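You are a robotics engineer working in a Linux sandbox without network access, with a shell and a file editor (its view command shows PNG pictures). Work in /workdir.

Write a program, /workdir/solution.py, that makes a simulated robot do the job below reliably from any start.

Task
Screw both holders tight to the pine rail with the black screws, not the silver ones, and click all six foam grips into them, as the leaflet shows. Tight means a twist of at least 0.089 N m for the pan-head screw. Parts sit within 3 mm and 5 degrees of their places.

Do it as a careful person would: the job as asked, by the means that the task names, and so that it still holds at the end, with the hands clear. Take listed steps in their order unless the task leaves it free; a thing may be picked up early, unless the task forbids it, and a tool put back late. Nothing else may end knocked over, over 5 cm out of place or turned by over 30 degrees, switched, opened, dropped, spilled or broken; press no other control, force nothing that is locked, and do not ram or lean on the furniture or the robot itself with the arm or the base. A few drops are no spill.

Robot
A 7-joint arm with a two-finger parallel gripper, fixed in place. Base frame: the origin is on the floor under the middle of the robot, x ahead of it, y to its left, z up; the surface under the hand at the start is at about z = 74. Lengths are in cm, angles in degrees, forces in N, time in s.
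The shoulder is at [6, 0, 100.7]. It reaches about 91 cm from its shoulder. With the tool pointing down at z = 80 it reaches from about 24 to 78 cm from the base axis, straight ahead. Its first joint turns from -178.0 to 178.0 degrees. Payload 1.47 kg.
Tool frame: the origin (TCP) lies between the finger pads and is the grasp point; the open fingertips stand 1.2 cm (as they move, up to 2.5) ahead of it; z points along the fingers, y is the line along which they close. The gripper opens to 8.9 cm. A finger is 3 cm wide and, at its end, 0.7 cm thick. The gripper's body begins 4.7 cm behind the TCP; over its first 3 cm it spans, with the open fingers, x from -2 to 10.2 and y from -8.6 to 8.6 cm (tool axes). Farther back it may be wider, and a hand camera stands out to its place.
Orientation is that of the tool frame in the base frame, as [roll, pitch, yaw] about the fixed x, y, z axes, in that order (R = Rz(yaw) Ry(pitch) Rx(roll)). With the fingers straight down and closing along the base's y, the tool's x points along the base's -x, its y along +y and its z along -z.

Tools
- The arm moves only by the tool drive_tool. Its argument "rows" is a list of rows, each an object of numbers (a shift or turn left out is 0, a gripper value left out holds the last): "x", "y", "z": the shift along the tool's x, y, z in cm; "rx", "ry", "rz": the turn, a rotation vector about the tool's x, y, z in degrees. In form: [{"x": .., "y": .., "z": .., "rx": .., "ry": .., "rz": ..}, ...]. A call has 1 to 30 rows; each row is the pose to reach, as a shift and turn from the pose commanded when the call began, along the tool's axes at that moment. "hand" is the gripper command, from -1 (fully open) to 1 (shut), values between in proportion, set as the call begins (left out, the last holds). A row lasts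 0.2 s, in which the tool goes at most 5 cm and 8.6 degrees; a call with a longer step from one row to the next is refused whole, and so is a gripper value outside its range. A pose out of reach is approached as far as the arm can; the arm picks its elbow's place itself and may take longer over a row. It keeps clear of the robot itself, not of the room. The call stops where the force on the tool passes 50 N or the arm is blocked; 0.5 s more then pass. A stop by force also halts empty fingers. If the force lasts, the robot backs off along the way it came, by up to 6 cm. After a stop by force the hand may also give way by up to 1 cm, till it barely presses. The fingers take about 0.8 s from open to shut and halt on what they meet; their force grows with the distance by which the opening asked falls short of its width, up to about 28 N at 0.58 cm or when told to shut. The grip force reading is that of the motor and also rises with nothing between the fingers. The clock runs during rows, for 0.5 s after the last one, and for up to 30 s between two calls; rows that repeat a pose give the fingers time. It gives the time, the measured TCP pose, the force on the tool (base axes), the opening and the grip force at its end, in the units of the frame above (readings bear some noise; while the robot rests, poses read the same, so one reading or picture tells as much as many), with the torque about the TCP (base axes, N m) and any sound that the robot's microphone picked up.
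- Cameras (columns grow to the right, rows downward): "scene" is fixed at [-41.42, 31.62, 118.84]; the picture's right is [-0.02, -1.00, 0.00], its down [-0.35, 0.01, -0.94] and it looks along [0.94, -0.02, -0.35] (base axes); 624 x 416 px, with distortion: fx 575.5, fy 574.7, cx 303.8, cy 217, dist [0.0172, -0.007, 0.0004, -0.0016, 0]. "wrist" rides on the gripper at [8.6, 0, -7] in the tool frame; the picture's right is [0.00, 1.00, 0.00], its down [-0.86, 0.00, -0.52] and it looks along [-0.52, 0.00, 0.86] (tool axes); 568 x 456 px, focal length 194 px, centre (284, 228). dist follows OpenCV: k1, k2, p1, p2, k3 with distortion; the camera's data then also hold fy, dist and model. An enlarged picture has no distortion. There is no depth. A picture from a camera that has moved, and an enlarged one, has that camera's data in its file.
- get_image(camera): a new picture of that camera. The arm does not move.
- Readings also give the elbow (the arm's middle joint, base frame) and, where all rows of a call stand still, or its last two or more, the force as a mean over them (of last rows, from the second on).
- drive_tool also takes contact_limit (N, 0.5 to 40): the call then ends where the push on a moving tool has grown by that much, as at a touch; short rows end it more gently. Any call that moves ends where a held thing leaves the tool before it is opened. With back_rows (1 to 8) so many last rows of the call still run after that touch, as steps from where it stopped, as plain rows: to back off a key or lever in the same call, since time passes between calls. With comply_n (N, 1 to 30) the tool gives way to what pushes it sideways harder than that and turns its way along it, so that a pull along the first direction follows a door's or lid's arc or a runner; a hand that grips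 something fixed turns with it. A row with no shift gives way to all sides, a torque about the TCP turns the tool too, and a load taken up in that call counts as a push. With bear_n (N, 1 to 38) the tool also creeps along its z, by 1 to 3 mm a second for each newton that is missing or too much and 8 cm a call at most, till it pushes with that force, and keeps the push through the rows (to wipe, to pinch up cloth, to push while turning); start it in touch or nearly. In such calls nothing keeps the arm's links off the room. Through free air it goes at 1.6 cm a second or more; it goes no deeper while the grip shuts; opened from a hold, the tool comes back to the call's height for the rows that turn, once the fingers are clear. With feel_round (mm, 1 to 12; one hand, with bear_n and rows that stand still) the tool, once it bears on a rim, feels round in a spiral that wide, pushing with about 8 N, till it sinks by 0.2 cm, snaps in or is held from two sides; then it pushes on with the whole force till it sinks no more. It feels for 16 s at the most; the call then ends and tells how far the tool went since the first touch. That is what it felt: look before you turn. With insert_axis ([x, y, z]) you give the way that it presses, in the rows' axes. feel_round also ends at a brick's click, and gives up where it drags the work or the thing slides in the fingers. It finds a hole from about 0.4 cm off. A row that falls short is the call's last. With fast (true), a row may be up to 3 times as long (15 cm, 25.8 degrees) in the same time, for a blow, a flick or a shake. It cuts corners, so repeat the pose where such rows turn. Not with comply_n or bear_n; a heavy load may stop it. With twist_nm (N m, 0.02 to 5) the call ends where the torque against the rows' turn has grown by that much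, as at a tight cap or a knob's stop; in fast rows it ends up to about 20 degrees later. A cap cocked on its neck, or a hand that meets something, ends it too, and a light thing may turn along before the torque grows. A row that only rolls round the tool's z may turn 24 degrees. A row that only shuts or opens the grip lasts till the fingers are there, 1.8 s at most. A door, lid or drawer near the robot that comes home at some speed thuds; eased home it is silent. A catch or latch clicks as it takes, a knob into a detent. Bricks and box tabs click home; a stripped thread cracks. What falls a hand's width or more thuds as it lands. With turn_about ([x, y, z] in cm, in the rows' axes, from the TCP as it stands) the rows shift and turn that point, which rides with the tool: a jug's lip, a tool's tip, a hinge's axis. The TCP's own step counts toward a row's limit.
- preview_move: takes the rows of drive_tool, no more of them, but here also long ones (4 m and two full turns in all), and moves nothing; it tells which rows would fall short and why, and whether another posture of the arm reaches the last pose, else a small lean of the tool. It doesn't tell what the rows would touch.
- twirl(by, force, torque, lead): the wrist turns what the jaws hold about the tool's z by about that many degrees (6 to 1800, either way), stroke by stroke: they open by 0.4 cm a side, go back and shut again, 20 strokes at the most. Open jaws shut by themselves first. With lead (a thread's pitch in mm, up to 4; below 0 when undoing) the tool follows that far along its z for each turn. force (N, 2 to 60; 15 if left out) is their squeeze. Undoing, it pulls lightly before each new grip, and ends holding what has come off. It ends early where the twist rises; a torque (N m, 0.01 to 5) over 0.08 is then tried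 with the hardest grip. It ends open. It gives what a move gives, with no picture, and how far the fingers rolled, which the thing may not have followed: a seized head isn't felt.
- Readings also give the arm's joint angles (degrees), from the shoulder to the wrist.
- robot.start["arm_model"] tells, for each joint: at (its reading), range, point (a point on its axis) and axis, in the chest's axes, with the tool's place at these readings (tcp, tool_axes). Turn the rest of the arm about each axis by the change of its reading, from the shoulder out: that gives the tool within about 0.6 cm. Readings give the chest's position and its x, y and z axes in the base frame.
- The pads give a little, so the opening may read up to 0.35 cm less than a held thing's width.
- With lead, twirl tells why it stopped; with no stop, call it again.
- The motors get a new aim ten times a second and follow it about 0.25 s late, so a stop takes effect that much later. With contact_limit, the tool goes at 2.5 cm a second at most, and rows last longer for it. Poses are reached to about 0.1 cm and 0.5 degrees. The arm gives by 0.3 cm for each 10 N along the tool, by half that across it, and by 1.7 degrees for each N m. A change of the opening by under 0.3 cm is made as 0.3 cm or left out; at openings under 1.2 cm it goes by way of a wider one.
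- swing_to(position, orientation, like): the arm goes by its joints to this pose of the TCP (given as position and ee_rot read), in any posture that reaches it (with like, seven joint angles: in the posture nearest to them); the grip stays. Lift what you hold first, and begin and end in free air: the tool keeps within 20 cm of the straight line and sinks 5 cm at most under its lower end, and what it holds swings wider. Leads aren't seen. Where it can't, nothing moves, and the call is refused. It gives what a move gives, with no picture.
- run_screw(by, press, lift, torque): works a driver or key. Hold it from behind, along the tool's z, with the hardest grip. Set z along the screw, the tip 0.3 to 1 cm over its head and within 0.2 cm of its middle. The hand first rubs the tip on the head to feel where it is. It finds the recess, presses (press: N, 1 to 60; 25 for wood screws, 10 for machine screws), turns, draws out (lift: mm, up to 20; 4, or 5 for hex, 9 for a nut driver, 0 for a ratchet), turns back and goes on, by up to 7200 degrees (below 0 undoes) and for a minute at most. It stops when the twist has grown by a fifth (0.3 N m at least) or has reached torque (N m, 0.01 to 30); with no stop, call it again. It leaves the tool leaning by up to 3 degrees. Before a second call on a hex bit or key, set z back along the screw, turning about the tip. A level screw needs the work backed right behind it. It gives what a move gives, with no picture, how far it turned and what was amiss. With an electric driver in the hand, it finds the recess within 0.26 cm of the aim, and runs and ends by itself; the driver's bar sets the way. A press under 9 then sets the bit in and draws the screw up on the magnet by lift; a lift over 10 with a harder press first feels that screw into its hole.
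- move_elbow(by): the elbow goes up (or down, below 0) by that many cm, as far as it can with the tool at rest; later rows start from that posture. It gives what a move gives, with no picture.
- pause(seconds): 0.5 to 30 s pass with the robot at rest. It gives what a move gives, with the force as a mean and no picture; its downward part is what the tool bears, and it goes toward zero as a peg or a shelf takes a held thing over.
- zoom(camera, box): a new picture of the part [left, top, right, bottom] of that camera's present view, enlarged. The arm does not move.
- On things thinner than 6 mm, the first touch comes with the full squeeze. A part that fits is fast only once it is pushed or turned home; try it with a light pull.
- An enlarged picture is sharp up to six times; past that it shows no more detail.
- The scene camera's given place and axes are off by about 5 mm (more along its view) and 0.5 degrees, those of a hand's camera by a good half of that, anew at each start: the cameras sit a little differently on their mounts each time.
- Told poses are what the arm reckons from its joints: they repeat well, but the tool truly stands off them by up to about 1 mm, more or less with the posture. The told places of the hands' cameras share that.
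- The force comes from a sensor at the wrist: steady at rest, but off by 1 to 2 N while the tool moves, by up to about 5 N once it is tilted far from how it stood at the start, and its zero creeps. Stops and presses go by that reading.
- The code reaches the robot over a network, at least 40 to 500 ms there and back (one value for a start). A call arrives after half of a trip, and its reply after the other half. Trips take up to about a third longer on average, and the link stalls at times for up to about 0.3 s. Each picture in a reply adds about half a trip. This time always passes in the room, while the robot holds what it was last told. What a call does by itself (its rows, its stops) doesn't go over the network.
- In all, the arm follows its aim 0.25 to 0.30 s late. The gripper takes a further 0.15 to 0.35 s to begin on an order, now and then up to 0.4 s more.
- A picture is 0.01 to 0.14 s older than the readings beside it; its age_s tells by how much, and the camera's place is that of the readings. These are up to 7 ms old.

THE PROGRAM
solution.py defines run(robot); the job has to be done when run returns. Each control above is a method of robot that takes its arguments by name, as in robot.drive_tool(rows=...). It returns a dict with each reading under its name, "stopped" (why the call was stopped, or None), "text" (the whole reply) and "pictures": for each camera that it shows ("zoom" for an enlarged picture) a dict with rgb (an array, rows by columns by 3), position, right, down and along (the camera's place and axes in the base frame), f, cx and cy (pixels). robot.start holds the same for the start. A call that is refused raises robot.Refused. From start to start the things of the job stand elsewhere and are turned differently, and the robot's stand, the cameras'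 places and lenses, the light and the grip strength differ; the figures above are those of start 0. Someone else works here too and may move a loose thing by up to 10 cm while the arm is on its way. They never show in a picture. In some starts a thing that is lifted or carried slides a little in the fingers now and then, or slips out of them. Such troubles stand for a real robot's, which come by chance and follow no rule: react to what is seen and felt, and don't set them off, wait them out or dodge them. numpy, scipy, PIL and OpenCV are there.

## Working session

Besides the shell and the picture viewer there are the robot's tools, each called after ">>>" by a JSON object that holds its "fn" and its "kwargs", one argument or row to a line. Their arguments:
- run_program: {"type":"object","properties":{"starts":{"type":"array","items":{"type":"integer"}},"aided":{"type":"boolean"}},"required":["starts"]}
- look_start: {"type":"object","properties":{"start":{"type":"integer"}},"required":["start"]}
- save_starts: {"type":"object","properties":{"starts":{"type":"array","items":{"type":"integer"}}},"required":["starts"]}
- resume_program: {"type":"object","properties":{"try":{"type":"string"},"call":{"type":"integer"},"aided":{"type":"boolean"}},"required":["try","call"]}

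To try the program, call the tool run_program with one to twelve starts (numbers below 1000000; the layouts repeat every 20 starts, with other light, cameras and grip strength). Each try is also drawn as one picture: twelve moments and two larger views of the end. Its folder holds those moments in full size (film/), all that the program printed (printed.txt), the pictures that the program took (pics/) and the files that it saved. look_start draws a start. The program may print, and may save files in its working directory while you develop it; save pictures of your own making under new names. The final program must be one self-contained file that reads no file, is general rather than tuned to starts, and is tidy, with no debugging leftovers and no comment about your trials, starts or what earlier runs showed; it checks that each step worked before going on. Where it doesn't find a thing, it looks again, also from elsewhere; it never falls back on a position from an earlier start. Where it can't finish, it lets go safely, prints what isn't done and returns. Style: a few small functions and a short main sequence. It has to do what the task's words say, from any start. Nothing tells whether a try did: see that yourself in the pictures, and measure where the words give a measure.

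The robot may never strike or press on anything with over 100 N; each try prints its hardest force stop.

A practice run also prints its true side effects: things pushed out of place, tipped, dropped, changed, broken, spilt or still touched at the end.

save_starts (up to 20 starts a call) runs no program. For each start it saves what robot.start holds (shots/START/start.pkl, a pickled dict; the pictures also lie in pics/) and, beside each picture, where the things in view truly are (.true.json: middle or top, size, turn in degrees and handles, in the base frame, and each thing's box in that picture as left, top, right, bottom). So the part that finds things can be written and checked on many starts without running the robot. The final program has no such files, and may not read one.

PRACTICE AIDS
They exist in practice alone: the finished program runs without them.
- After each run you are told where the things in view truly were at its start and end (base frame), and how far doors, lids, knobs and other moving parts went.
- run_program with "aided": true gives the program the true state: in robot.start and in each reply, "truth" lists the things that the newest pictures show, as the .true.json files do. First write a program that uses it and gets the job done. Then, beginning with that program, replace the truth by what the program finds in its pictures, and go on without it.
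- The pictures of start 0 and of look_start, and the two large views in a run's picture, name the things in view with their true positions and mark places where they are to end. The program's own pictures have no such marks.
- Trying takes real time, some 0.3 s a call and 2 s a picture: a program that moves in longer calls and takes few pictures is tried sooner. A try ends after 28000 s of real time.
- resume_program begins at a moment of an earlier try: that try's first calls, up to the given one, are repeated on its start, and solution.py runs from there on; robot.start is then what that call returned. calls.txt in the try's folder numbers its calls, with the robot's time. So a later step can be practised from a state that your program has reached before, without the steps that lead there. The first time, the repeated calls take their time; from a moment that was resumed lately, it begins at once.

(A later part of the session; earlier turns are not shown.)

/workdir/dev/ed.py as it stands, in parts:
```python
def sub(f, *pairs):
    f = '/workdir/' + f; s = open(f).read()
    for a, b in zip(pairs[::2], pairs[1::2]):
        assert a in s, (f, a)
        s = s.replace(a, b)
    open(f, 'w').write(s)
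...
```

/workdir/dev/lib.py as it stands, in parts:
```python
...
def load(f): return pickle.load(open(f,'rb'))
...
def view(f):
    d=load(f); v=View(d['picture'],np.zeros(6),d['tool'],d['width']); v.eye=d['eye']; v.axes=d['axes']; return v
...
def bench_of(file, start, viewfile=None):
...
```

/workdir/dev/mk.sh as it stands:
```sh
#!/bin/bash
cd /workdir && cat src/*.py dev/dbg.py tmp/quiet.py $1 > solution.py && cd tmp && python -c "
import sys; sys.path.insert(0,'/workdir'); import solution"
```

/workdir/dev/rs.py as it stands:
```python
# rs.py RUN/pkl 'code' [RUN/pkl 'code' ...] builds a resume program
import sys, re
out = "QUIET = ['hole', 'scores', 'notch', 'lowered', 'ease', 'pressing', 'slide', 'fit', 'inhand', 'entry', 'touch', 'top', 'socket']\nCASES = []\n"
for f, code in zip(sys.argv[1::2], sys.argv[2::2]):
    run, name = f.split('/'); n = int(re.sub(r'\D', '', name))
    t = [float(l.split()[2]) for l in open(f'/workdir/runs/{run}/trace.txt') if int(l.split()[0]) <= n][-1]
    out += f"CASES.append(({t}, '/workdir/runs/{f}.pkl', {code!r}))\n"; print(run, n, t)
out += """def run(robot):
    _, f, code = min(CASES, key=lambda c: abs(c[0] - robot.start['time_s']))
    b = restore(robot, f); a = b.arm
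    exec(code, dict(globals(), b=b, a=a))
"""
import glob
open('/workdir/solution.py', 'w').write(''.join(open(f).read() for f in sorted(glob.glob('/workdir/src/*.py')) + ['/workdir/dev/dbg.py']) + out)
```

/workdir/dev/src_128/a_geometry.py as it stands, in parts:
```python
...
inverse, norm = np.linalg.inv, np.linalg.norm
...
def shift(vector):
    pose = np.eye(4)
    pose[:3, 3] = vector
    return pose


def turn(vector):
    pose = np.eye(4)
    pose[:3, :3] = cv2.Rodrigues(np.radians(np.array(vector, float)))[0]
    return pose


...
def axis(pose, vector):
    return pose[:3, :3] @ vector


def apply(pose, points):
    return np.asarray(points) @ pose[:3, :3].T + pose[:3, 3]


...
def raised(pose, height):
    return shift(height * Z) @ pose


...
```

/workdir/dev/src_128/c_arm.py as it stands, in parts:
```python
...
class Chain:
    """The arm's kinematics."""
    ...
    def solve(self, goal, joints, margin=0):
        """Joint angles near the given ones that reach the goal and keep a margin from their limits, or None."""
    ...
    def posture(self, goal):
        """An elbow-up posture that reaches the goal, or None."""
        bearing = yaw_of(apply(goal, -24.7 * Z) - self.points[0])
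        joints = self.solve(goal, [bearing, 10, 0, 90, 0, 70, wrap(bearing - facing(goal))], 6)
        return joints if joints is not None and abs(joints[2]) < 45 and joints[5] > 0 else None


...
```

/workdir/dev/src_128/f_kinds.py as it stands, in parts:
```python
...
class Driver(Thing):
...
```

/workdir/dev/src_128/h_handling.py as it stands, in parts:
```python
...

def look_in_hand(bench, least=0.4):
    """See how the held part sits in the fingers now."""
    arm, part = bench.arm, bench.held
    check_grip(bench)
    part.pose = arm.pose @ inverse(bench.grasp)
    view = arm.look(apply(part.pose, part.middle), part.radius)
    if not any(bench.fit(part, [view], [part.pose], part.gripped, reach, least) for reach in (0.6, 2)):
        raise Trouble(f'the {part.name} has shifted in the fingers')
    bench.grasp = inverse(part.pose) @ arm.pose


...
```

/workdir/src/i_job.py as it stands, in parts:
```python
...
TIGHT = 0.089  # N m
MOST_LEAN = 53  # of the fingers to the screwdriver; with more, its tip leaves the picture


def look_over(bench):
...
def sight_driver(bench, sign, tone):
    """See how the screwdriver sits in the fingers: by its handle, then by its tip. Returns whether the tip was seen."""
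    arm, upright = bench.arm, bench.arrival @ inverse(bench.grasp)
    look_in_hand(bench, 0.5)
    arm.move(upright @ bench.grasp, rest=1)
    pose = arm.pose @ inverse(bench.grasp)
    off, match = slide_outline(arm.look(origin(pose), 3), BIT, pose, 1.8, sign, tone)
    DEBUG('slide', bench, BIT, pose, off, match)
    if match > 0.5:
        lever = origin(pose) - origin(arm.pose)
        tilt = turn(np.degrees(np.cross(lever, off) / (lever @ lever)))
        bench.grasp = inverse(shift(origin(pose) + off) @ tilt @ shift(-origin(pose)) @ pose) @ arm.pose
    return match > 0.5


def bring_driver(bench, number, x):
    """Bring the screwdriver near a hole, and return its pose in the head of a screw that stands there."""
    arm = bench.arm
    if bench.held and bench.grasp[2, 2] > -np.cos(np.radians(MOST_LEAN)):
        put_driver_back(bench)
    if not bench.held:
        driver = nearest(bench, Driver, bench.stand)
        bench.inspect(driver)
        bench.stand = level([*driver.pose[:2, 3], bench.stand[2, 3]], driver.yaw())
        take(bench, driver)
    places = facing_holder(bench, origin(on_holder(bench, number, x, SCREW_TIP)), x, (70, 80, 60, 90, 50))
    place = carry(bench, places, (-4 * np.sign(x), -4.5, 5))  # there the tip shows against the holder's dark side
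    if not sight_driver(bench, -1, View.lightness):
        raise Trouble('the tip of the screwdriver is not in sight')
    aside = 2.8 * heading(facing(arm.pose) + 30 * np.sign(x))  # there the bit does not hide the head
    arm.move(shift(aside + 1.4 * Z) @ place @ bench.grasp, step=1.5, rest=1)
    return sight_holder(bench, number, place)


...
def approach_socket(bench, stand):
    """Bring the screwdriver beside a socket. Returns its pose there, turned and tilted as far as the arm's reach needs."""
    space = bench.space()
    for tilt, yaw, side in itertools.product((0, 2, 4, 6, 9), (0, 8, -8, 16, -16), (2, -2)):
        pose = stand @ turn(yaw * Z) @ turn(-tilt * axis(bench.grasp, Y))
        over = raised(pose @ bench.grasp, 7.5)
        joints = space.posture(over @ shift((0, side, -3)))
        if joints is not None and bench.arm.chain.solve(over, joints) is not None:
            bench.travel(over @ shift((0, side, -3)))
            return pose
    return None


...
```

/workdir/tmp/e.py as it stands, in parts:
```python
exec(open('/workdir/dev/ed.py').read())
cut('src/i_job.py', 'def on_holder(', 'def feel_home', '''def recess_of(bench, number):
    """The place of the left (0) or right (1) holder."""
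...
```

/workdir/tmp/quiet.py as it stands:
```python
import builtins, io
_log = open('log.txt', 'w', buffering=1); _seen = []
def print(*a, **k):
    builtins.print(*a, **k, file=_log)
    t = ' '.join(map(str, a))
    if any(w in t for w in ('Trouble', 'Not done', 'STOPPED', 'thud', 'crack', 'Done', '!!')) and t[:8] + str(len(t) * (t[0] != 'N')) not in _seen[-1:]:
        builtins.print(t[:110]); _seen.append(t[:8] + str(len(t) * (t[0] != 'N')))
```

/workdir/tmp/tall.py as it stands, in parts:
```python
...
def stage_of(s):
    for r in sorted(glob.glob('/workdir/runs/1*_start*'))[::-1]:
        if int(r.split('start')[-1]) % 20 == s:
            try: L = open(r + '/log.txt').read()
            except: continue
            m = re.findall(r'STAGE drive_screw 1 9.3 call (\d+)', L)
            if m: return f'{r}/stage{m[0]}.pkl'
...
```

```bash
cd /workdir && cat src/d_vision.py
```

```text
# ---------------------------------------------------------------- pictures


class View:
    """A picture and its camera. `mount` corrects the told camera: shifts and turns in its own axes."""

    def __init__(self, picture, mount, tool, width):
        self.picture, self.tool, self.width = picture, tool, width
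        told = np.array([picture['right'], picture['down'], picture['along']])
        self.eye = picture['position'] + mount[:3] @ told
        self.axes = turn(mount[3:])[:3, :3].T @ told
        self.f, self.middle = picture['f'], np.array([picture['cx'], picture['cy']]) - 0.5
        self.rgb = picture['rgb']

    def pixels(self, points):
        seen = (points - self.eye) @ self.axes.T
        return seen[..., :2] / np.maximum(seen[..., 2:], 0.5) * self.f + self.middle

    def before_lens(self, points):
        """The part of a convex piece that lies in front of the camera."""
        depths = (points - self.eye) @ self.axes[2:].T - 0.5
        front, back = np.flatnonzero(depths > 0), np.flatnonzero(depths <= 0)[:, None]
        cuts = (points[back] * depths[front] - points[front] * depths[back]) / (depths[front] - depths[back])
        return np.vstack([points[front], *cuts])

    def mask(self, shape, pose, grow=0):
        mask = np.zeros(self.rgb.shape[:2], np.uint8)
        for piece in shape:
            points = self.before_lens(apply(pose, piece))
            if len(points):
                cv2.fillConvexPoly(mask, cv2.convexHull(np.int32(self.pixels(points) * 8)), 1, shift=3)
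        return cv2.dilate(mask, np.ones((2 * grow + 1,) * 2, np.uint8))

    def clear(self, things=()):
        """1 where neither the hand nor one of the things is seen."""
        hand = hand_shape(self.width), self.tool
        masks = [self.mask(shape, pose, round(1 + self.f / 200)) for shape, pose in (hand, *things)]
        return np.pad(1 - np.max(masks, 0)[2:-2, 2:-2], 2)

    def grey(self):
        return cv2.GaussianBlur(self.rgb.mean(2, dtype=np.float32), (0, 0), 0.8)

    def lightness(self):
        return np.log(self.grey() + 15) / 3

    def logs(self):
        return np.log(cv2.GaussianBlur(np.float32(self.rgb), (0, 0), 1.0) + 8).transpose(2, 0, 1)

    def woodiness(self):
        """High on wood, lit or shaded; low on black and grey things."""
        red, _, blue = self.logs()
        return red - 0.65 * blue

    def dullness(self):
        """Low on orange things only."""
        red, green, _ = self.logs()
        return np.minimum(green - red, -0.3)

    def specks(self):
        """Low on small dark things."""
        size = round(0.04 * self.f) | 1
        return -cv2.morphologyEx(self.woodiness(), cv2.MORPH_BLACKHAT, np.ones((size, size)))

    def paper_edges(self):
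        """Low where paper begins beyond wood."""
        red, _, blue = self.logs()
        return cv2.filter2D(red - blue, -1, np.float32([[0.25]] * 4 + [[0]] * 7 + [[-0.25]] * 4))


def sample(image, pixels):
    return cv2.remap(image, np.float32(pixels), None, cv2.INTER_LINEAR)


def grid(pose, half_x, half_y, step):
    """Points on the xy plane of a pose; rows run along y, columns along x."""
    xs, ys = (np.arange(-round(half / step), round(half / step) + 1) * step for half in (half_x, half_y))
    return apply(pose, xs[None, :, None] * X + ys[:, None, None] * Y)


def stencil(yaw, step, frames):
    """A filter of nested rectangles, each given as half its length, half its width and the weight of its mean."""
    x, y, _ = grid(turn(-yaw * Z), *[norm(frames[-1][:2])] * 2, step).transpose(2, 0, 1)
    insides = [np.clip(np.minimum(a - abs(x), b - abs(y)) / step + 0.5, 0, 1) for a, b, _ in frames]
    rings = np.diff([0 * x] + insides, axis=0)
    return np.float32(sum(ring / ring.sum() * weight for ring, (_, _, weight) in zip(rings, frames)))


def find_jig(view):
    """The rail's frame, from the dark jig round the light rail, and how well that matches."""
    points = grid(shift([*view.eye[:2], BENCH_HEIGHT + 2]), 70, 70, 0.5)
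    pixels = view.pixels(points)
    seen = sample(view.clear(), pixels)
    dark = cv2.morphologyEx(np.log(sample(view.grey(), pixels) + 8) * seen, cv2.MORPH_BLACKHAT, np.ones((11, 11)))
    dark = np.where(seen, np.minimum(dark / 0.6, 1), 0.5)
    frames = (22.5, 3.5, -1), (24.2, 4.7, 0), (26.2, 6.3, 1), (27.2, 7.5, 0), (29, 9, -0.5)
    scores = np.array([cv2.filter2D(dark, -1, stencil(yaw, 0.5, frames)) for yaw in range(180)])
    yaw, row, column = np.unravel_index(scores.argmax(), scores.shape)
    middle = points[row, column] - 2 * Z
    return level(middle, yaw if heading(yaw + 90) @ middle > 0 else yaw + 180), scores.max()


def outline(view, shape, pose, clear):
    """Visible points on a shape's outline: in the shape's frame, in pixels, and their outward normals."""
    found = []
    for piece in shape:
        corners = view.pixels(apply(pose, piece))
        ring = cv2.convexHull(np.float32(corners), returnPoints=False)[:, 0]
        ring = np.r_[ring, ring[0]]
        sides = np.diff(corners[ring], axis=0)
        lengths = norm(sides, axis=1) + 1e-9
        places = np.interp(np.arange(1, lengths.sum() - .1, 3), np.r_[0, lengths.cumsum()], np.arange(len(ring)))
        side, part = places.astype(int), places[:, None] % 1
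        normals = sides[side, ::-1] * (1, -1) / lengths[side, None]
        found.append(np.c_[piece[ring[side]] * (1 - part) + piece[ring[side + 1]] * part, normals])
    points, normals = np.hsplit(np.vstack(found + [np.zeros((1, 5))]), [3])
    pixels = view.pixels(apply(pose, points))
    keep = sample(clear & ~view.mask(shape, pose), [pixels + 2.5 * normals])[0] & sample(clear, [pixels])[0] > 0
    return points[keep], pixels[keep], normals[keep]


def slide_outline(view, pieces, pose, reach, sign, tone=View.lightness):
    """The level shift, within `reach`, that lays the pieces' outlines on edges, and how well it does (up to 1).

    `sign` is 1 for pieces lower in `tone` than their background, -1 for higher ones, and 0 for either.
    """
    shifts = np.float32(grid(np.eye(4), reach, reach, 0.02))
    slopes = 60 * np.dstack(np.gradient(tone(view))[::-1])
    score = np.zeros(shifts.shape[:2])
    for piece in pieces:
        points, _, normals = outline(view, [piece], pose, view.clear())
        for point, (x, y) in zip(apply(pose, points), normals):
            out, along = np.tanh(sample(slopes, view.pixels(point + shifts)) @ [[x, y], [y, -x]]).transpose(2, 0, 1)
            score += (sign * out if sign else abs(out) - abs(along)) / max(len(points), 12) / len(pieces)
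    return shifts[np.unravel_index(score.argmax(), score.shape)], score.max()


def find_steps(image, pixels, normals, reach):
    """Along each normal, where the image rises most steeply, and how steeply."""
    along = np.arange(-np.ceil(reach) - 1, np.ceil(reach) + 1.1, 0.5)
    lines = pixels[:, None] + along[None, :, None] * normals[:, None]
    profile = sum(sample(image, lines + k * normals[:, None, ::-1] * (1, -1)) for k in (-1.2, 0, 1.2)) / 3
    slope, along = (profile[:, 2:] - profile[:, :-2]), along[1:-1]
    best = (slope * np.exp(-0.5 * (along / reach) ** 2))[:, 1:-1].argmax(1) + 1
    before, peak, after = (slope[np.arange(len(best)), best + k] for k in (-1, 0, 1))
    return along[best] + np.clip(0.25 * (after - before) / np.maximum(2 * peak - before - after, 1e-6), -.5, .5), peak


def fit_outline(views, shape, guess, slack, reach, tone=View.woodiness, others=()):
    """Fit a shape, lower in `tone` than its background, to its outline in the views.

    `slack` tells how far the guess may be off (shifts and turns; z is up, y the way the fingers close), `reach`
    how far to look for the outline. Returns the pose and the share of the outline that was found there.
    """
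    frame = level(origin(guess), facing(views[0].tool))

    def posed(change):
        return frame @ shift(change[:3] * slack[:3]) @ turn(change[3:] * slack[3:]) @ inverse(frame) @ guess

    def misses(change):
        pose = posed(change)
        return np.concatenate([((view.pixels(apply(pose, points)) - marks) * normals).sum(1)
                               for view, points, marks, normals in edges])

    layers = [(view, view.clear(others), tone(view), view.grey()) for view in views]
    change, share = np.zeros(6), 0.0
    for part in (1, 1, 0.5, 0.25, 0.1, 0):
        edges, spreads, count = [], [], 0
        for view, clear, toned, grey in layers:
            points, pixels, normals = outline(view, shape, posed(change), clear)
            if len(points):
                span = max(2.5, part * reach * view.f / norm(origin(guess) - view.eye))
                by_grey = part == 0 and tone is View.woodiness
                offsets, slopes = find_steps(grey if by_grey else toned, pixels, normals, span)
                sharp = slopes > (1.2 if by_grey else 0.025)
                edges.append((view, points[sharp], (pixels + offsets[:, None] * normals)[sharp], normals[sharp]))
                spreads += [span / 3] * sharp.sum()
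                count += len(points)
        if len(spreads) < 8:
            return guess, 0.0
        for _ in range(3):
            miss = misses(change)
            slopes = np.array([(misses(change + 1e-3 * step) - miss) * 1e3 for step in np.eye(6)])
            weighted = slopes / (np.square(spreads) + miss ** 2) / 8
            change = change - np.linalg.solve(weighted @ slopes.T + np.eye(6), weighted @ miss + change)
        share = (np.abs(misses(change)) < 1.5).sum() / count
    return posed(change), share


def notch_match(views, pose):
    """How well the sides of a foam grip at this pose show its notch, slit and eye (up to 1)."""
    x, z = np.meshgrid(np.arange(-1, 1.01, 0.05), np.arange(-1.85, 1.86, 0.05))
    cut = (np.hypot(x, z + 0.73) < 0.53) | ((abs(x) < np.maximum(0.6 * (z - 0.85), 0.1)) & (z > -0.73))
    matches = [0]
    for view in views:
        eye = apply(inverse(pose), view.eye)
        if abs(eye[1]) > 0.25 * norm(eye):
            face = np.dstack([x, np.full_like(x, 1.4 * np.sign(eye[1])), z])
            tone = np.log(sample(view.grey(), view.pixels(apply(pose, face))) + 8)
            marks = np.minimum(abs(tone - np.median(tone)), 0.25)
            matches.append(np.cov(marks.ravel(), cut.ravel())[0, 1] / (marks.std() * cut.std() + 1e-3))
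    return sum(matches) / len(views)
```

```bash
cd /workdir && cat > tmp/touch.py <<'EOF'
import glob, re, numpy as np
rows=[]
for f in sorted(glob.glob('/workdir/runs/1*_start*/log.txt')):
    L=open(f).read().split('\n'); cur=None
    for l in L:
        if l.startswith('  touch'): cur=[f.split('/')[3], float(l.split()[1]), [], l]
        elif cur and l.startswith('  pressing'):
            v=[float(x) for x in re.findall(r'-?\d+\.?\d*', l)]; cur[2].append(v)
        elif cur and l.startswith('  press '):
            v=[float(x) for x in re.findall(r'-?\d+\.?\d*', l)]; cur.append(v); rows.append(cur); cur=None
ab=np.array([r[1] for r in rows]); print(len(rows), np.histogram(ab, np.arange(-0.5,0.8,0.1)))
for r in rows:
    if r[1]>0.25 or r[4][-1]<0.089 or len(r[2])>9: print(r[0], r[3], len(r[2]), r[4], [round(v[4]) for v in r[2]])
print(np.percentile([r[4][-1] for r in rows],[0,2,5,50,100]))
EOF
python tmp/touch.py; grep -n -B8 -A14 "touch 0.5" runs/128_start210/log.txt | head -60
```

```text
135 (array([ 0,  1,  9, 20, 29, 35, 28,  8,  2,  1,  2,  0]), array([-5.00000000e-01, -4.00000000e-01, -3.00000000e-01, -2.00000000e-01,
       -1.00000000e-01, -1.11022302e-16,  1.00000000e-01,  2.00000000e-01,
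        3.00000000e-01,  4.00000000e-01,  5.00000000e-01,  6.00000000e-01,
        7.00000000e-01]))
110_start75   touch 0.34 [ 0.03 -0.09  0.34] 8 [-1.08, -0.67, -0.98, 11.62, 0.36] [1, 6, 8, 6, 7, 8, 9, 12]
116_start83   touch 0.36 [ 0.07 -0.    0.36] 7 [-1.07, 0.67, 0.2, 8.95, 0.42] [0, 6, 7, 7, 8, 8, 9]
116_start84   touch 0.26 [0.03 0.07 0.26] 7 [-1.13, -0.12, 0.24, 8.82, 0.5] [1, 6, 6, 7, 8, 8, 9]
116_start84   touch 0.27 [-0.03 -0.02  0.27] 8 [-1.09, -2.44, -0.61, 13.19, 0.29] [1, 6, 7, 8, 8, 9, 9, 13]
116_start87   touch -0.39 [ 0.08  0.06 -0.39] 7 [-0.88, -0.68, -3.91, 20.79, -0.07] [0, 0, 1, 8, 13, 16, 21]
121_start91   touch 0.45 [ 0.06 -0.01  0.45] 7 [-0.97, -1.08, 0.46, 9.04, 0.5] [0, 6, 6, 7, 8, 8, 9]
121_start91   touch 0.51 [0.06 0.01 0.52] 7 [-0.89, -0.54, -0.06, 9.22, 0.45] [3, 6, 6, 8, 8, 8, 9]
128_start210   touch 0.5 [-0.06  0.02  0.5 ] 11 [-1.19, -3.31, 2.65, 21.98, -0.02] [1, 2, 0, 0, 0, 0, 6, 11, 14, 18, 22]
[-0.07    0.2172  0.26    0.38    0.72  ]
224-  ease 0.63 [-0.08 -0.13  0.16] 0.02
225-  ease 0.3 [-0.02 -0.1   0.01] 0.0
226-  ease 0.01 [-0.09 -0.19  0.08] 0.02
227-STAGE drive_screw 0 -9.3 call 915 time 1635.3 cpu 60
228-  fit 919 screwd H 0.82 [-0.73  0.09  0.08] [0. 2. 0.] err [-0.09 -0.16 -0.08] tilt 0 yaw -70
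229-  tip0921 [0.3  0.44] 0.77
230-  fit 923 holder 1 0.8 [-0.19  0.01  0.  ] [0. 0. 0.] err [-0.02 -0.33 -0.06] tilt 0 yaw -0
231-  head0924 [0.02 0.16] 0.3
232:  touch 0.5 [-0.06  0.02  0.5 ]
233-  pressing 0 0.0 [-0.17  0.02  0.84] [-0.06 -0.06 -0.04]
234-  pressing 1 -0.31 [0.61 0.69 2.39] [ 0.29 -0.11  0.02]
235-  pressing 2 -0.58 [1.45 1.81 0.05] [ 0.27 -0.22  0.02]
236-  pressing 3 -0.87 [1.02 1.38 0.33] [ 0.21 -0.18  0.01]
237-  pressing 4 -1.18 [ 0.77  1.43 -0.35] [ 0.26 -0.16  0.  ]
238-  pressing 5 -1.46 [0.59 0.92 0.17] [ 0.16 -0.12  0.  ]
239-  pressing 6 -1.48 [0.18 0.87 5.94] [ 0.26 -0.11  0.  ]
240-  pressing 7 -1.47 [ 0.79 -1.84 11.29] [-0.33 -0.28 -0.01]
241-  pressing 8 -1.47 [ 0.81 -2.84 14.29] [-0.37 -0.35 -0.05]
242-  pressing 9 -1.56 [ 0.07 -2.87 18.15] [-0.36  0.   -0.04]
243-  pressing 10 -1.69 [-3.31  2.65 21.98] [0.74 0.49 0.01]
244-  press -1.19 [-3.31  2.65 21.98] -0.02
245-  ease 1.17 [-3.31  2.65 21.98] -0.06
246-  ease 1.15 [-1.83  2.74 17.35] -0.08
```

```bash
cd /workdir && python - <<'EOF'
exec(open('dev/ed.py').read())
sub('src/i_job.py', """MOST_LEAN = 53  # of the fingers to the screwdriver; with more, its tip leaves the picture
""", """MOST_LEAN = 53  # of the fingers to the screwdriver; with more, its tip leaves the picture
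HIGHEST_HOLD = 19.7  # above its tip; held higher, it is about to slip out
""",
"    if bench.held and bench.grasp[2, 2] > -np.cos(np.radians(MOST_LEAN)):", "    if bench.held and (bench.grasp[2, 2] > -np.cos(np.radians(MOST_LEAN)) or bench.grasp[2, 3] > HIGHEST_HOLD):")
EOF
cat > tmp/force_tilt.txt <<'EOF'
import itertools as it
_p = it.product
def prod(*a, **k):
    return _p((TT,), *a[1:]) if a and isinstance(a[0], tuple) and len(a[0]) == 5 and a[0][-1] is 9 else _p(*a, **k)
EOF
python dev/rs.py 116_start87/stage426 "
import types
G = put_driver_back.__globals__
G['itertools'] = types.SimpleNamespace(**{k: getattr(itertools, k) for k in ('islice', 'combinations')}, product=lambda *a, P=itertools.product: P((6,), *a[1:]) if str(a[0]) == '(0, 2, 4, 6, 9)' else P(*a))
QUIET.clear(); put_driver_back(b); b.travel(b.rail @ HOME)" 128_start213/stage576 "
QUIET.clear(); b.grasp = shift(1.7 * Z) @ b.grasp @ turn(5 * Y); look_in_hand(b, .5); look_in_hand(b, .5); print(b.grasp); put_driver_back(b); b.travel(b.rail @ HOME)"
```

```text
116_start87 426 709.3
128_start213 576 934.1
```

>>> {"fn": "resume_program", "kwargs": {
  "try": "116_start87",
  "call": 426,
  "aided": true
}}

```text
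start 87: the program crashed; ended at 781 s after 52 calls; force stops 0; side effects: hr tools power is still touched; picture: runs/129_start87/film.png
truly, at the start (base frame, cm): three-slot holder middle [38.1, 15.5, 77.0], turned -93.0 degrees; three-slot holder middle [53.8, 1.0, 77.0], turned 155.0 degrees; foam grip middle [34.9, 50.8, 75.3], turned -52.0 degrees; foam grip middle [30.3, 43.5, 75.3], turned 151.0 degrees; foam grip middle [24.8, 49.6, 75.3], turned 39.0 degrees; foam grip middle [45.9, 48.9, 75.3], turned -19.0 degrees; foam grip middle [37.6, 60.3, 75.3], turned 19.0 degrees; foam grip middle [57.7, 34.7, 75.3], turned -44.0 degrees; pan-head screw middle [58.5, 8.7, 74.4], turned 66.0 degrees; pan-head screw middle [60.2, -12.0, 74.3], turned 175.0 degrees; boxed screw middle [23.3, 34.3, 74.7], turned -147.0 degrees; boxed screw middle [21.4, 32.4, 74.7], turned 85.0 degrees; screw carton middle [20.7, 34.4, 74.8], turned -41.0 degrees; boxed screw middle [20.2, 36.6, 74.7], turned -88.0 degrees; boxed screw middle [18.5, 34.9, 74.7], turned -102.0 degrees; rack top rail middle [59.6, 21.0, 75.9], turned -45.0 degrees
truly, at the end (base frame, cm): three-slot holder middle [51.3, 29.1, 80.5], turned -45.0 degrees; three-slot holder middle [67.6, 12.8, 80.5], turned 135.0 degrees; foam grip middle [34.9, 50.8, 75.3], turned -52.0 degrees; foam grip middle [30.3, 43.5, 75.3], turned 151.0 degrees; foam grip middle [24.8, 49.6, 75.3], turned 39.0 degrees; foam grip middle [45.9, 48.9, 75.3], turned -19.0 degrees; foam grip middle [37.6, 60.3, 75.3], turned 19.0 degrees; foam grip middle [57.7, 34.7, 75.3], turned -44.0 degrees; electric cross screwdriver middle [89.4, 0.8, 93.6], turned -71.0 degrees; way bar (green end pushed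 in: it drives in; red: o middle [89.5, 0.9, 88.5], slid to 0.5 (shut -0.5, open 0.5); electric cross screwdriver shaft middle [90.5, 1.2, 83.2], turned to -18088.6 degrees (shut 0.0, open 360.0); tool block middle [90.9, 1.4, 77.5], turned -72.0 degrees; screw block middle [72.7, -13.3, 75.1], turned -45.0 degrees; leaflet middle [79.9, 37.6, 87.3], turned -58.0 degrees; rack top rail middle [59.5, 20.9, 75.9], turned -45.0 degrees
truly, parts that move: way bar (green end pushed in: it drives in; red: o slides from -5 (shut) to 5 (open) mm: 5 at the start, 5 to 5 on the way, 5 at the end; electric cross screwdriver shaft turns from 0 (shut) to 360 (open) degrees: -18088.6 at the start, -18088.6 to -18088.6 on the way, -18088.6 at the end
  socket [ 0.08 -0.04  0.  ] 0.74 [ 6.    0.   -0.01]
  fit 4 screwd H 0.93 [-0.09 -0.79  0.07] [-2.  0. -0.] err [-0.06 -0.01 -0.02] tilt 7 yaw -27
  tip0006 [0.74 0.14] 0.71
  home 0 [-0.04  0.02] -0.15
  ease -2.55 [-0.07 -0.02  0.07] -0.01
  ease -2.02 [ 0.23 -0.09 -0.01] -0.02
  ease -1.58 [0.43 0.37 1.47] 0.03
  ease -1.51 [-0.58  0.31  6.21] 0.02
  ease -1.47 [0.17 0.18 5.72] -0.0
  ease -1.43 [ 1.38 -0.43  5.6 ] 0.0
  ease -1.43 [ 0.49 -0.4   3.37] -0.02
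  ease -1.49 [ 0.56  0.28 -0.23] -0.01
  ease -1.44 [-0.51  0.25  4.65] -0.01
  ease -1.37 [0.23 0.12 5.02] -0.02
  ease -1.36 [ 0.99 -0.13  3.25] 0.03
  ease -1.39 [0.19 0.18 0.04] -0.0
  ease -1.36 [-0.84  0.25  5.03] -0.02
  ease -1.36 [-0.68  0.59  5.77] -0.01
  ease -1.31 [ 0.63 -0.29  4.07] 0.01
  ease -1.31 [ 0.8  -0.85  2.29] -0.0
  ease -1.3 [ 0.43 -0.86  2.5 ] 0.03
  ease -1.28 [-0.78  0.32  4.77] 0.02
  ease -1.27 [-0.02  0.82  4.26] -0.0
  ease -1.28 [0.25 0.21 2.06] -0.02
  ease -1.27 [-0.05 -0.14  2.3 ] -0.01
  ease -1.24 [-0.01  0.44  4.17] -0.0
  ease -1.25 [ 0.37 -0.45  2.92] 0.01
  ease -1.22 [-0.06 -0.1   2.78] 0.02
  ease -1.21 [ 0.24 -0.59  4.69] -0.0
  ease -1.21 [-0.4   0.5   4.78] 0.0
  ease -1.22 [-0.34  0.73  2.7 ] -0.01
  ease -1.22 [ 0.06 -0.24  2.49] -0.01
  ease -1.2 [ 0.53 -0.69  4.64] 0.01
  ease -1.2 [0.8  0.32 4.5 ] -0.01
  ease -1.2 [-0.25  0.29  2.77] 0.0
  ease -1.21 [-0.3  -0.08  2.7 ] 0.01
  ease -1.17 [-0.06 -0.21  4.45] 0.0
  ease -1.18 [0.37 0.16 4.49] 0.02
  ease -1.18 [ 0.17 -0.26  2.63] 0.01
  ease -1.18 [-0.17 -0.55  2.42] 0.01
  ease -1.17 [-0.04  0.24  4.55] 0.03
  ease -1.17 [0.07 0.56 4.6 ] -0.0
  ease -1.19 [ 0.48 -0.44  2.2 ] -0.0
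  ease -1.17 [-0.3   0.57  2.66] -0.01
Traceback (most recent call last):
  File "solution.py", line 1703, in run
    exec(code, dict(globals(), b=b, a=a))
    ~~~~^^^^^^^^^^^^^^^^^^^^^^^^^^^^^^^^^
  File "<string>", line 5, in <module>
  File "solution.py", line 1453, in put_driver_back
    ease(bench, place[2, 3] + 2.5, force, torque)
    ~~~~^^^^^^^^^^^^^^^^^^^^^^^^^^^^^^^^^^^^^^^^^
  File "solution.py", line 1364, in ease
    raise Trouble('the bit sticks')
<run_path>.Trouble: the bit sticks
```

>>> {"fn": "resume_program", "kwargs": {
  "try": "127_start213",
  "call": 547,
  "aided": true
}}

```text
start 213: the program ran to its end; ended at 938 s after 27 calls; force stops 0; side effects: none; picture: runs/130_start213/film.png
truly, at the start (base frame, cm): three-slot holder middle [26.0, 39.5, 77.0], turned 177.0 degrees; three-slot holder middle [41.1, 19.5, 77.0], turned 101.0 degrees; foam grip middle [9.6, 56.8, 75.3], turned 31.0 degrees; foam grip middle [33.7, 57.4, 75.3], turned -130.0 degrees; foam grip middle [29.4, 61.0, 75.3], turned -49.0 degrees; foam grip middle [37.5, 63.9, 75.3], turned 177.0 degrees; foam grip middle [54.7, 46.4, 75.3], turned -59.0 degrees; foam grip middle [26.3, 71.8, 75.3], turned -48.0 degrees; pan-head screw middle [54.3, 12.2, 74.3], turned 115.0 degrees; pan-head screw middle [64.9, -8.7, 74.3], turned -75.0 degrees; pan-head screw middle [67.4, -13.3, 74.3], turned -88.0 degrees; pan-head screw middle [63.0, 10.0, 74.3], turned 55.0 degrees; rack top rail middle [52.5, 35.1, 75.9], turned -45.0 degrees; leaflet middle [73.0, 52.1, 87.3], turned -56.0 degrees; boxed screw middle [16.2, 48.4, 74.7], turned -147.0 degrees; boxed screw middle [14.3, 46.5, 74.7], turned 85.0 degrees
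truly, at the end (base frame, cm): three-slot holder middle [44.4, 43.2, 80.5], turned 135.0 degrees; three-slot holder middle [60.6, 26.9, 80.5], turned 135.0 degrees; foam grip middle [9.6, 56.8, 75.3], turned 31.0 degrees; foam grip middle [33.7, 57.4, 75.3], turned -130.0 degrees; foam grip middle [29.4, 61.0, 75.3], turned -49.0 degrees; foam grip middle [37.5, 63.9, 75.3], turned 177.0 degrees; foam grip middle [54.7, 46.4, 75.3], turned -59.0 degrees; foam grip middle [26.3, 71.8, 75.3], turned -48.0 degrees; pan-head screw middle [54.1, 33.5, 77.4], turned 88.0 degrees; pan-head screw middle [51.0, 36.6, 77.4], turned -90.0 degrees; rack top rail middle [52.5, 35.1, 75.9], turned -45.0 degrees; leaflet middle [73.0, 52.1, 87.3], turned -56.0 degrees; screw block middle [65.6, 0.8, 75.1], turned -45.0 degrees; boxed screw middle [16.2, 48.4, 74.7], turned -147.0 degrees; boxed screw middle [14.3, 46.5, 74.7], turned 85.0 degrees; electric cross screwdriver middle [86.2, 15.9, 89.9], turned -70.0 degrees
truly, parts that move: way bar (green end pushed in: it drives in; red: o slides from -5 (shut) to 5 (open) mm: 5 at the start, 5 to 5 on the way, 5 at the end; electric cross screwdriver shaft turns from 0 (shut) to 360 (open) degrees: -20163 at the start, -20163 to -20163 on the way, -20163 at the end
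  fit 1 screwd H 0.6 [-0.05  1.25  0.17] [2. 0. 0.] err [ 0.01  0.04 -1.07] tilt 1 yaw 22
  fit 2 screwd H 0.59 [-0.02  0.05  0.14] [ 0.  0. -0.] err [ 0.    0.04 -0.93] tilt 1 yaw 22
[[ 0.01 -1.    0.01 -0.03]
 [-0.79 -0.    0.61 -1.  ]
 [-0.61 -0.01 -0.79 19.92]
 [ 0.    0.    0.    1.  ]]
  socket [0.12 0.08 0.  ] 0.76 [0. 0. 8.]
  fit 5 screwd H 0.44 [-0.06  0.1   0.12] [ 1.  0. -0.] err [-0.07 -0.06 -0.82] tilt 2 yaw -24
  fit 5 screwd H 0.74 [-0.06 -0.08  0.85] [-0.  0.  0.] err [-0.05 -0.02 -0.08] tilt 2 yaw -24
  tip0007 [-0.4  -0.26] 0.75
  home 0 [0.07 0.01] 0.55
  home 1 [-0.23 -0.09] -0.25
  ease -2.45 [ 0.48 -1.5   0.24] 0.05
  ease -1.98 [ 0.3  -1.27  0.19] 0.02
  ease -1.51 [ 0.06 -0.95  0.22] 0.06
  ease -1.0 [ 0.36 -0.21 -0.27] 0.05
  ease -0.48 [ 0.28  0.01 -0.14] 0.04
  ease 0.02 [0.41 0.   0.03] 0.02
```

```bash
cd /workdir && python dev/rs.py 116_start87/stage426 "
import types
G = put_driver_back.__globals__
G['itertools'] = types.SimpleNamespace(**{k: getattr(itertools, k) for k in ('islice', 'combinations')}, product=lambda *a, P=itertools.product: P((6,), *a[1:]) if str(a[0]) == '(0, 2, 4, 6, 9)' else P(*a))
G['ease'] = lambda *a: None
QUIET.clear(); put_driver_back(b); tr(b, 'electric', 'tool'); b.travel(b.rail @ HOME)"
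```

```text
116_start87 426 709.3
```

>>> {"fn": "resume_program", "kwargs": {
  "try": "116_start87",
  "call": 426,
  "aided": true
}}

```text
start 87: the program ran to its end; ended at 739 s after 17 calls; force stops 0; side effects: none; picture: runs/131_start87/film.png
truly, at the start (base frame, cm): three-slot holder middle [38.1, 15.5, 77.0], turned -93.0 degrees; three-slot holder middle [53.8, 1.0, 77.0], turned 155.0 degrees; foam grip middle [34.9, 50.8, 75.3], turned -52.0 degrees; foam grip middle [30.3, 43.5, 75.3], turned 151.0 degrees; foam grip middle [24.8, 49.6, 75.3], turned 39.0 degrees; foam grip middle [45.9, 48.9, 75.3], turned -19.0 degrees; foam grip middle [37.6, 60.3, 75.3], turned 19.0 degrees; foam grip middle [57.7, 34.7, 75.3], turned -44.0 degrees; pan-head screw middle [58.5, 8.7, 74.4], turned 66.0 degrees; pan-head screw middle [60.2, -12.0, 74.3], turned 175.0 degrees; boxed screw middle [23.3, 34.3, 74.7], turned -147.0 degrees; boxed screw middle [21.4, 32.4, 74.7], turned 85.0 degrees; screw carton middle [20.7, 34.4, 74.8], turned -41.0 degrees; boxed screw middle [20.2, 36.6, 74.7], turned -88.0 degrees; boxed screw middle [18.5, 34.9, 74.7], turned -102.0 degrees; rack top rail middle [59.6, 21.0, 75.9], turned -45.0 degrees
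truly, at the end (base frame, cm): three-slot holder middle [51.3, 29.1, 80.5], turned -45.0 degrees; three-slot holder middle [67.6, 12.8, 80.5], turned 135.0 degrees; foam grip middle [34.9, 50.8, 75.3], turned -52.0 degrees; foam grip middle [30.3, 43.5, 75.3], turned 151.0 degrees; foam grip middle [24.8, 49.6, 75.3], turned 39.0 degrees; foam grip middle [45.9, 48.9, 75.3], turned -19.0 degrees; foam grip middle [37.6, 60.3, 75.3], turned 19.0 degrees; foam grip middle [57.7, 34.7, 75.3], turned -44.0 degrees; pan-head screw middle [61.1, 19.4, 77.4], turned 101.0 degrees; pan-head screw middle [58.0, 22.5, 77.4], turned -90.0 degrees; rack top rail middle [59.5, 20.9, 75.9], turned -45.0 degrees; electric cross screwdriver middle [89.4, 0.9, 93.9], turned -72.0 degrees; leaflet middle [79.9, 37.6, 87.3], turned -58.0 degrees; way bar (green end pushed in: it drives in; red: o middle [89.5, 0.9, 88.9], slid to 0.5 (shut -0.5, open 0.5); screw block middle [72.7, -13.3, 75.1], turned -45.0 degrees; boxed screw middle [23.3, 34.3, 74.7], turned -147.0 degrees
truly, parts that move: way bar (green end pushed in: it drives in; red: o slides from -5 (shut) to 5 (open) mm: 5 at the start, 5 to 5 on the way, 5 at the end; electric cross screwdriver shaft turns from 0 (shut) to 360 (open) degrees: -18088.6 at the start, -18088.6 to -18088.6 on the way, -18088.6 at the end
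  socket [ 0.08 -0.04  0.  ] 0.67 [ 6.    0.   -0.01]
  fit 3 screwd H 0.88 [-0.01 -1.14  0.07] [-4.  0. -0.] err [-0.11 -0.01  0.01] tilt 6 yaw -28
  tip0005 [1.08 0.38] 0.64
  home 0 [0.06 0.02] -0.19
   T electric [35.32  6.8  19.92] -72.0 7
   T electric [35.89  7.79  9.62] None None
   T tool blo [36.03  8.21  3.52] -72.0 0
```

```bash
cd /workdir && cat > tmp/tilts.py <<'EOF'
exec(open('/workdir/tmp/tall.py').read().split('for s in map')[0])
for s in (7, 11, 16):
    b = bench_of(stage_of(s), s); a = b.arm
    wide = Chain(a.robot.start); wide.limits[0, 3] = 28
    g0 = b.grasp.copy(); g0 = g0 @ turn((np.degrees(np.arccos(-g0[2,2])) - 46) * Y); g0[2,3] = 18
    q0 = a.chain.posture(b.stand @ g0 @ shift((0,0,-5)))
    for lean, slide in ((46, 1), (42, 1), (38, 2), (34, 2.5)):
        g = shift(slide * Z) @ g0 @ turn((46 - lean) * Y)
        print(s, lean, [next((t for t in np.arange(0, 12, .5) if wide.solve(raised(b.stand @ turn(-t * axis(g, Y)) @ g, h), q0) is not None), None).item() for h in (7, 5.2, 4, 3, 2, 0)])
EOF
python tmp/tilts.py
```

```text
7 46 [0.0, 0.0, 0.0, 0.0, 0.0, 0.0]
7 42 [0.0, 0.0, 0.0, 0.0, 0.0, 0.0]
7 38 [1.5, 1.0, 0.5, 0.0, 0.0, 0.0]
7 34 [3.5, 3.0, 2.5, 2.0, 2.0, 1.5]
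11 46 [0.0, 0.0, 0.0, 0.0, 0.0, 0.0]
11 42 [0.0, 0.0, 0.0, 0.0, 0.0, 0.0]
11 38 [2.5, 2.0, 1.5, 1.0, 1.0, 0.5]
11 34 [4.5, 4.0, 3.5, 3.5, 3.0, 2.5]
16 46 [1.0, 0.5, 0.5, 0.0, 0.0, 0.0]
16 42 [3.0, 2.5, 2.0, 2.0, 1.5, 1.0]
16 38 [5.0, 4.5, 4.0, 4.0, 3.5, 3.0]
16 34 [7.0, 6.5, 6.0, 6.0, 5.5, 5.0]
```

```bash
cd /workdir && python - <<'EOF'
exec(open('dev/ed.py').read())
sub('src/i_job.py', "itertools.product((0, 2, 4, 6, 9), (0, 8, -8, 16, -16), (2, -2))", "itertools.product(range(8), (0, 8, -8, 16, -16), (2, -2))")
import glob, re, numpy as np
E=[]
for f in sorted(glob.glob('/workdir/runs/1[12]*_start*/log.txt')):
    for l in open(f):
        if 'screwd H' in l and 'err' in l:
            v=[float(x) for x in re.findall(r'-?\d+\.?\d*', l)]; E.append(v)
            if abs(v[10])>0.25 or abs(v[4])>0.6 or v[1]<0.55: print(f.split('/')[3], l.strip())
E=np.array(E); print(len(E), np.percentile(E[:,10],[0,1,5,50,95,99,100]), np.percentile(E[:,1],[0,1,5,25,50,95]))
EOF
```

```text
110_start67 fit 442 screwd H 0.53 [-0.08 -0.44 -0.07] [-2.  0. -0.] err [-0.07  0.31 -0.23] tilt 1 yaw 21
110_start71 fit 374 screwd H 0.77 [-1.    0.03  0.06] [0. 3. 0.] err [ 0.04  0.26 -0.29] tilt 1 yaw 79
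110_start71 fit 424 screwd H 0.69 [-0.92 -0.04  0.03] [-0.  3. -0.] err [ 0.22  0.11 -0.26] tilt 1 yaw 26
110_start74 fit 505 screwd H 0.83 [-0.03  0.15  0.06] [1. 0. 0.] err [-0.07  0.21 -0.29] tilt 1 yaw 20
110_start75 fit 314 screwd H 0.9 [ 0.48  0.04 -0.71] [ 0. -1. -0.] err [-0.18 -0.1  -0.03] tilt 3 yaw 70
116_start78 fit 411 screwd H 0.57 [-0.05 -0.57 -0.06] [-2.  0.  0.] err [-0.06  0.25 -0.27] tilt 0 yaw 19
116_start78 fit 460 screwd H 0.77 [-0.08 -0.23 -0.1 ] [-2.  0.  0.] err [-0.05  0.28 -0.28] tilt 0 yaw 20
116_start82 fit 376 screwd H 0.91 [ 0.24  0.01 -0.72] [ 0. -1.  0.] err [-0.    0.05  0.05] tilt 1 yaw 70
121_start91 fit 480 screwd H 0.88 [-0.16  0.04 -0.68] [ 0. -0. -0.] err [-0.03 -0.02 -0.07] tilt 2 yaw 80
173 [-0.29   -0.2828 -0.23   -0.07    0.064   0.15    0.23  ] [0.53  0.57  0.656 0.81  0.85  0.93 ]
```

```bash
cd /workdir && cat > tmp/dfit.py <<'EOF'
exec(open('/workdir/dev/lib.py').read())
cases=[]
for f in sorted(glob.glob('/workdir/runs/1[12]*_start*/log.txt')):
    for l in open(f):
        if 'screwd H' in l and 'err' in l: cases.append((f[:-8], int(l.split()[1])))
rng=np.random.default_rng(0)
res=[]
for r,n in cases[int(sys.argv[1])::4]:
    try: _, guess, pose, st = load(f'{r}/pose{n:04d}.pkl'); v=view(f'{r}/fit{n:04d}_0.pkl')
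    except Exception as e: continue
    d=Driver(pose); row=[]
    for slid, tilt in ((0,0),(0.6,2),(1.0,3),(1.4,-3),(1.4,6),(2,8),(2.6,5)):
        # the belief before the slide
        g = inverse(pose) @ v.tool; g = shift(-slid*Z) @ g @ turn(-tilt*Y); belief = v.tool @ inverse(g)
        fit=lambda p, reach: d.fit([v], p, d.gripped, reach, [])
        a=fit(belief,.6); old = a if a[1]>=.5 else fit(belief,2)
        new=max([a]+[fit(belief @ shift(-k*Z), 1) for k in (1,2)], key=lambda f:f[1])
        both=max([a, fit(belief,2)], key=lambda f:f[1])
        e=lambda f: 9 if f[1]<.5 else abs(apply(inverse(pose) @ f[0], 16*Z)[2]-16)
        row.append((e(old), e(both), e(new)))
    res.append(row)
res=np.array(res); print(len(res)); print('wrong', ((res>.3)&(res<9)).sum(0).T); print('lost', (res==9).sum(0).T)
EOF
python tmp/dfit.py 0 > tmp/o0.txt & python tmp/dfit.py 2 > tmp/o1.txt; wait; cat tmp/o0.txt tmp/o1.txt
```

```text
44
wrong [[ 0  0  9 42 44 42 43]
 [ 0  0  0  1  0 41 43]
 [ 0  0  0  0  0  0  0]]
lost [[0 0 0 0 0 2 1]
 [0 0 0 0 0 2 1]
 [0 0 0 0 0 0 0]]
43
wrong [[ 0  0  9 41 43 40 41]
 [ 0  0  1  1  1 40 41]
 [ 0  0  1  0  0  0  0]]
lost [[0 0 0 0 0 3 2]
 [0 0 0 0 0 3 2]
 [0 0 0 0 0 0 0]]
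```

```bash
cd /workdir && sed -i 's/fit(belief @ shift(-k\*Z), 1) for k in (1,2)/fit(raised(belief, -k), .6) for k in (.8,1.6,2.4)/' tmp/dfit.py && (python tmp/dfit.py 1 > tmp/o0.txt & python tmp/dfit.py 3 > tmp/o1.txt; wait; cat tmp/o0.txt tmp/o1.txt)
```

```text
43
wrong [[ 0  0  5 43 42 43 40]
 [ 0  0  0  2  0 43 40]
 [ 0  0  0  0  0  1  0]]
lost [[0 0 0 0 0 0 3]
 [0 0 0 0 0 0 3]
 [0 0 0 0 0 0 0]]
43
wrong [[ 0  0  8 42 42 41 43]
 [ 0  0  0  2  1 41 43]
 [ 0  0  0  0  0  0  0]]
lost [[0 0 0 0 0 2 0]
 [0 0 0 0 0 2 0]
 [0 0 0 0 0 0 0]]
```

```bash
cd /workdir && python - <<'EOF'
exec(open('dev/ed.py').read())
sub('src/h_handling.py', '''def look_in_hand(bench, least=0.4):
    """See how the held part sits in the fingers now."""''', '''def look_in_hand(bench, least=0.4, slips=(0,)):
    """See how the held part sits in the fingers now, after it may have slid down by one of the `slips`."""''',
'''    if not any(bench.fit(part, [view], [part.pose], part.gripped, reach, least) for reach in (0.6, 2)):''',
'''    guesses = [raised(part.pose, -slip) for slip in slips]
    if not any(bench.fit(part, [view], guesses, part.gripped, reach, least) for reach in (0.6, 2)):''')
sub('src/i_job.py', "    look_in_hand(bench, 0.5)\n", "    look_in_hand(bench, 0.5, (0, 0.8, 1.6, 2.4))\n")
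import glob, re, numpy as np
for name in ('foam g H', 'screw H', 'holder H'):
    E=[]
    for f in sorted(glob.glob('/workdir/runs/1[12]*_start*/log.txt')):
        for l in open(f):
            if name in l and 'err' in l:
                v=[float(x) for x in re.findall(r'-?\d+\.?\d*', l)]; E.append(v)
                if np.abs(v[8:11]).max()>0.35: print(f.split('/')[3], l.strip())
    if E:
        E=np.array(E); print(name, len(E), np.percentile(E[:,10],[0,1,5,50,95,99,100]), np.percentile(E[:,1],[0,1,5,25,50,95]))
EOF
cat runs/1[12]*_start*/log.txt | grep Trouble | cut -c1-70 | sed 's/row [0-9]*/row/' | sort | uniq -c | sort -rn | head -30
```

```text
screw H 157 [-0.16   -0.1244 -0.092   0.02    0.09    0.1188  0.16  ] [0.51   0.5468 0.628  0.74   0.83   0.99  ]
110_start72 fit 382 holder H 0.71 [-0.04  0.   -0.01] [-0. -0. -0.] err [ 0.12 -0.07  0.45] tilt 2 yaw -1
128_start210 fit 447 holder H 0.36 [-0.52  0.   -0.  ] [-0.  0. -0.] err [ 2.5  -0.07 -0.1 ] tilt 0 yaw -0
128_start210 fit 447 holder H 0.42 [-0.73 -0.   -0.  ] [-0.  0. -0.] err [ 2.29 -0.08 -0.1 ] tilt 0 yaw -0
holder H 89 [-0.34   -0.1728 -0.106  -0.02    0.196   0.3092  0.45  ] [0.36   0.4128 0.66   0.92   0.95   0.97  ]
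     74 Trouble: the hand finds no free way.
     33 Trouble: stopped in row: the held thing left the tool; the commanded
     21 Trouble: stopped in row: the held thing left the tool; the commande
     16 Trouble: a screw is not where it was seen.
     12 Trouble: a foam grip is not where it was seen.
     11 Trouble: a screw has been moved.
     10 Trouble: a holder is not where it was seated.
      7 Trouble: a screwdriver has been moved.
      6 Trouble: the foam grip is not in the fingers as it should be.
      5 Trouble: a screw does not stand upright in its hole.
      4 Trouble: the screw is not in the fingers as it should be.
      4 Trouble: the holder has shifted in the fingers.
      4 Trouble: the holder does not sink into its place.
      4 Trouble: the foam grip does not sink into its place.
      4 Trouble: a foam grip has been moved.
      3 Trouble: a holder has been moved.
      2 Trouble: the holder is not in the fingers as it should be.
      2 Trouble: the fingers met something beside a holder.
      2 Trouble: a screw is not tight.
      2 Trouble: a holder is not where it was seen.
      1 Trouble: the fingers met something beside a screw.
```

```bash
cd /workdir && grep -c "no free way" runs/1[12]*_start*/log.txt | grep -v ":0"; grep -c "not where it was seated" runs/1[12]*_start*/log.txt | grep -v ":0"; grep -h "foam g H\|foam g" runs/121_start91/log.txt | head -8;  grep -B6 -A22 "fit 447 holder H 0.36" runs/128_start210/log.txt | cut -c1-200
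```

```text
runs/110_start65/log.txt:22
runs/110_start69/log.txt:24
runs/110_start72/log.txt:10
runs/110_start73/log.txt:4
runs/110_start76/log.txt:14
runs/116_start77/log.txt:10
  scores foam grip [0.83 0.82 0.82 0.82 0.79 0.69 0.43]
survey 77 leafle -6,17; screwd 42,-2; holder -16,-15 7,-17; foam g -35,6 -3,11 -32,-5 -43,7 -10,-22 -22,-10; screw 19,-23 33,-22 26,-23 10,-6;
  scores foam grip [0.83 0.82 0.81 0.81 0.8  0.79 0.36]
survey 392 leafle -6,17; screwd 42,-2; holder ; foam g -35,6 -43,7 -32,-5 -10,-22 -3,11 -22,-10; screw 19,-7;
  fit 554 foam g 2 0.87 [-0.04 -0.01 -0.2 ] [ 4. -0. -0.] err [-0.02 -0.05  0.04] tilt 90 yaw -88
  take foam grip -1.6 0 False 2.8 4.4 [ 0.  0. -1.]
  fit 557 foam g 1 0.64 [ 0.02 -0.02 -0.03] [-0. -0.  0.] err [ 0.01 -0.08  0.02] tilt 90 yaw -88
  fit 571 foam g 2 0.89 [ 0.05 -0.01 -0.03] [-0. -0.  0.] err [-0.08 -0.05  0.02] tilt 90 yaw 1
STAGE seat_holder 0 call 425 time 709.4 cpu 19
  fit 434 holder 2 0.42 [-0.53  0.49 -0.01] [-0. -0. -5.] err [-2.26  2.48 -0.06] tilt 0 yaw -47
  fit 434 holder 2 0.52 [-0.65 -0.03 -0.12] [-1. -2.  0.] err [-1.77  1.92 -0.19] tilt 0 yaw -47
  take holder -1.6 0 False 3.4 5.0 [ 0.  0. -1.]
  fit 437 holder 1 0.42 [-0.35  0.04  0.  ] [ 0. -0.  1.] err [-2.05  2.2  -0.06] tilt 0 yaw -47
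  lowered 0.05
  fit 447 holder H 0.36 [-0.52  0.   -0.  ] [-0.  0. -0.] err [ 2.5  -0.07 -0.1 ] tilt 0 yaw -0
  fit 447 holder H 0.42 [-0.73 -0.   -0.  ] [-0.  0. -0.] err [ 2.29 -0.08 -0.1 ] tilt 0 yaw -0
Trouble: the holder has shifted in the fingers.
  scores leaflet [0.79]
  scores screwdriver [0.77]
  scores holder [0.78 0.45 0.41]
  scores foam grip [0.85 0.85 0.85 0.84 0.83 0.79]
  scores screw [0.89 0.88 0.84 0.84 0.64 0.45]
survey 492 leafle 6,15; screwd 33,6; holder 13,-17; foam g -39,8 -38,-3 -49,8 -35,15 -3,-12 -14,11; screw 44,-3 17,-14 35,-9 6,-9;
  fit 497 holder 2 0.76 [ 0.17 -0.03  0.01] [-0.  0. -0.] err [ 0.01 -0.04 -0.05] tilt 0 yaw -20
  take holder -1.6 0 False 3.4 5.0 [-0. -0. -1.]
  fit 500 holder 1 0.96 [ 0.08 -0.    0.  ] [ 0.  0. -0.] err [-0.06 -0.01 -0.05] tilt 0 yaw -20
  lowered -0.01
  fit 508 holder H 0.95 [-0.03 -0.01 -0.  ] [0. 0. 0.] err [-0.09  0.01 -0.09] tilt 0 yaw -0
  hole0509 [0.06 0.04] 0.98
  home 0 [-0.02  0.02] -0.01
  fit 520 holder 2 0.95 [-0.01  0.    0.05] [ 0. -0. -0.] err [-0.06 -0.02 -0.03] tilt 0 yaw -0
  seated [-0.    0.02  0.04  0.07] [0.05 0.05 0.03]
STAGE seat_holder 1 call 520 time 879.1 cpu 24
  fit 529 screw 2 0.78 [-0.33  0.16 -1.28] [-176.    0.   28.] err [-0.16 -0.04  0.12] tilt 81 yaw 14
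  take screw -0.3 0 False 0.9 2.5 [ 0.08  0.25 -0.97]
  fit 532 screw 1 0.84 [-0.   -0.01 -0.01] [-1. -0.  0.] err [-0.17 -0.02  0.12] tilt 81 yaw 14
  lowered -0.11
```

```bash
cd /workdir && df -h . | tail -1; du -sh runs; dev/mk.sh
```

```text
/dev/vda        252G   28G   54G  34% /
26G	runs
```

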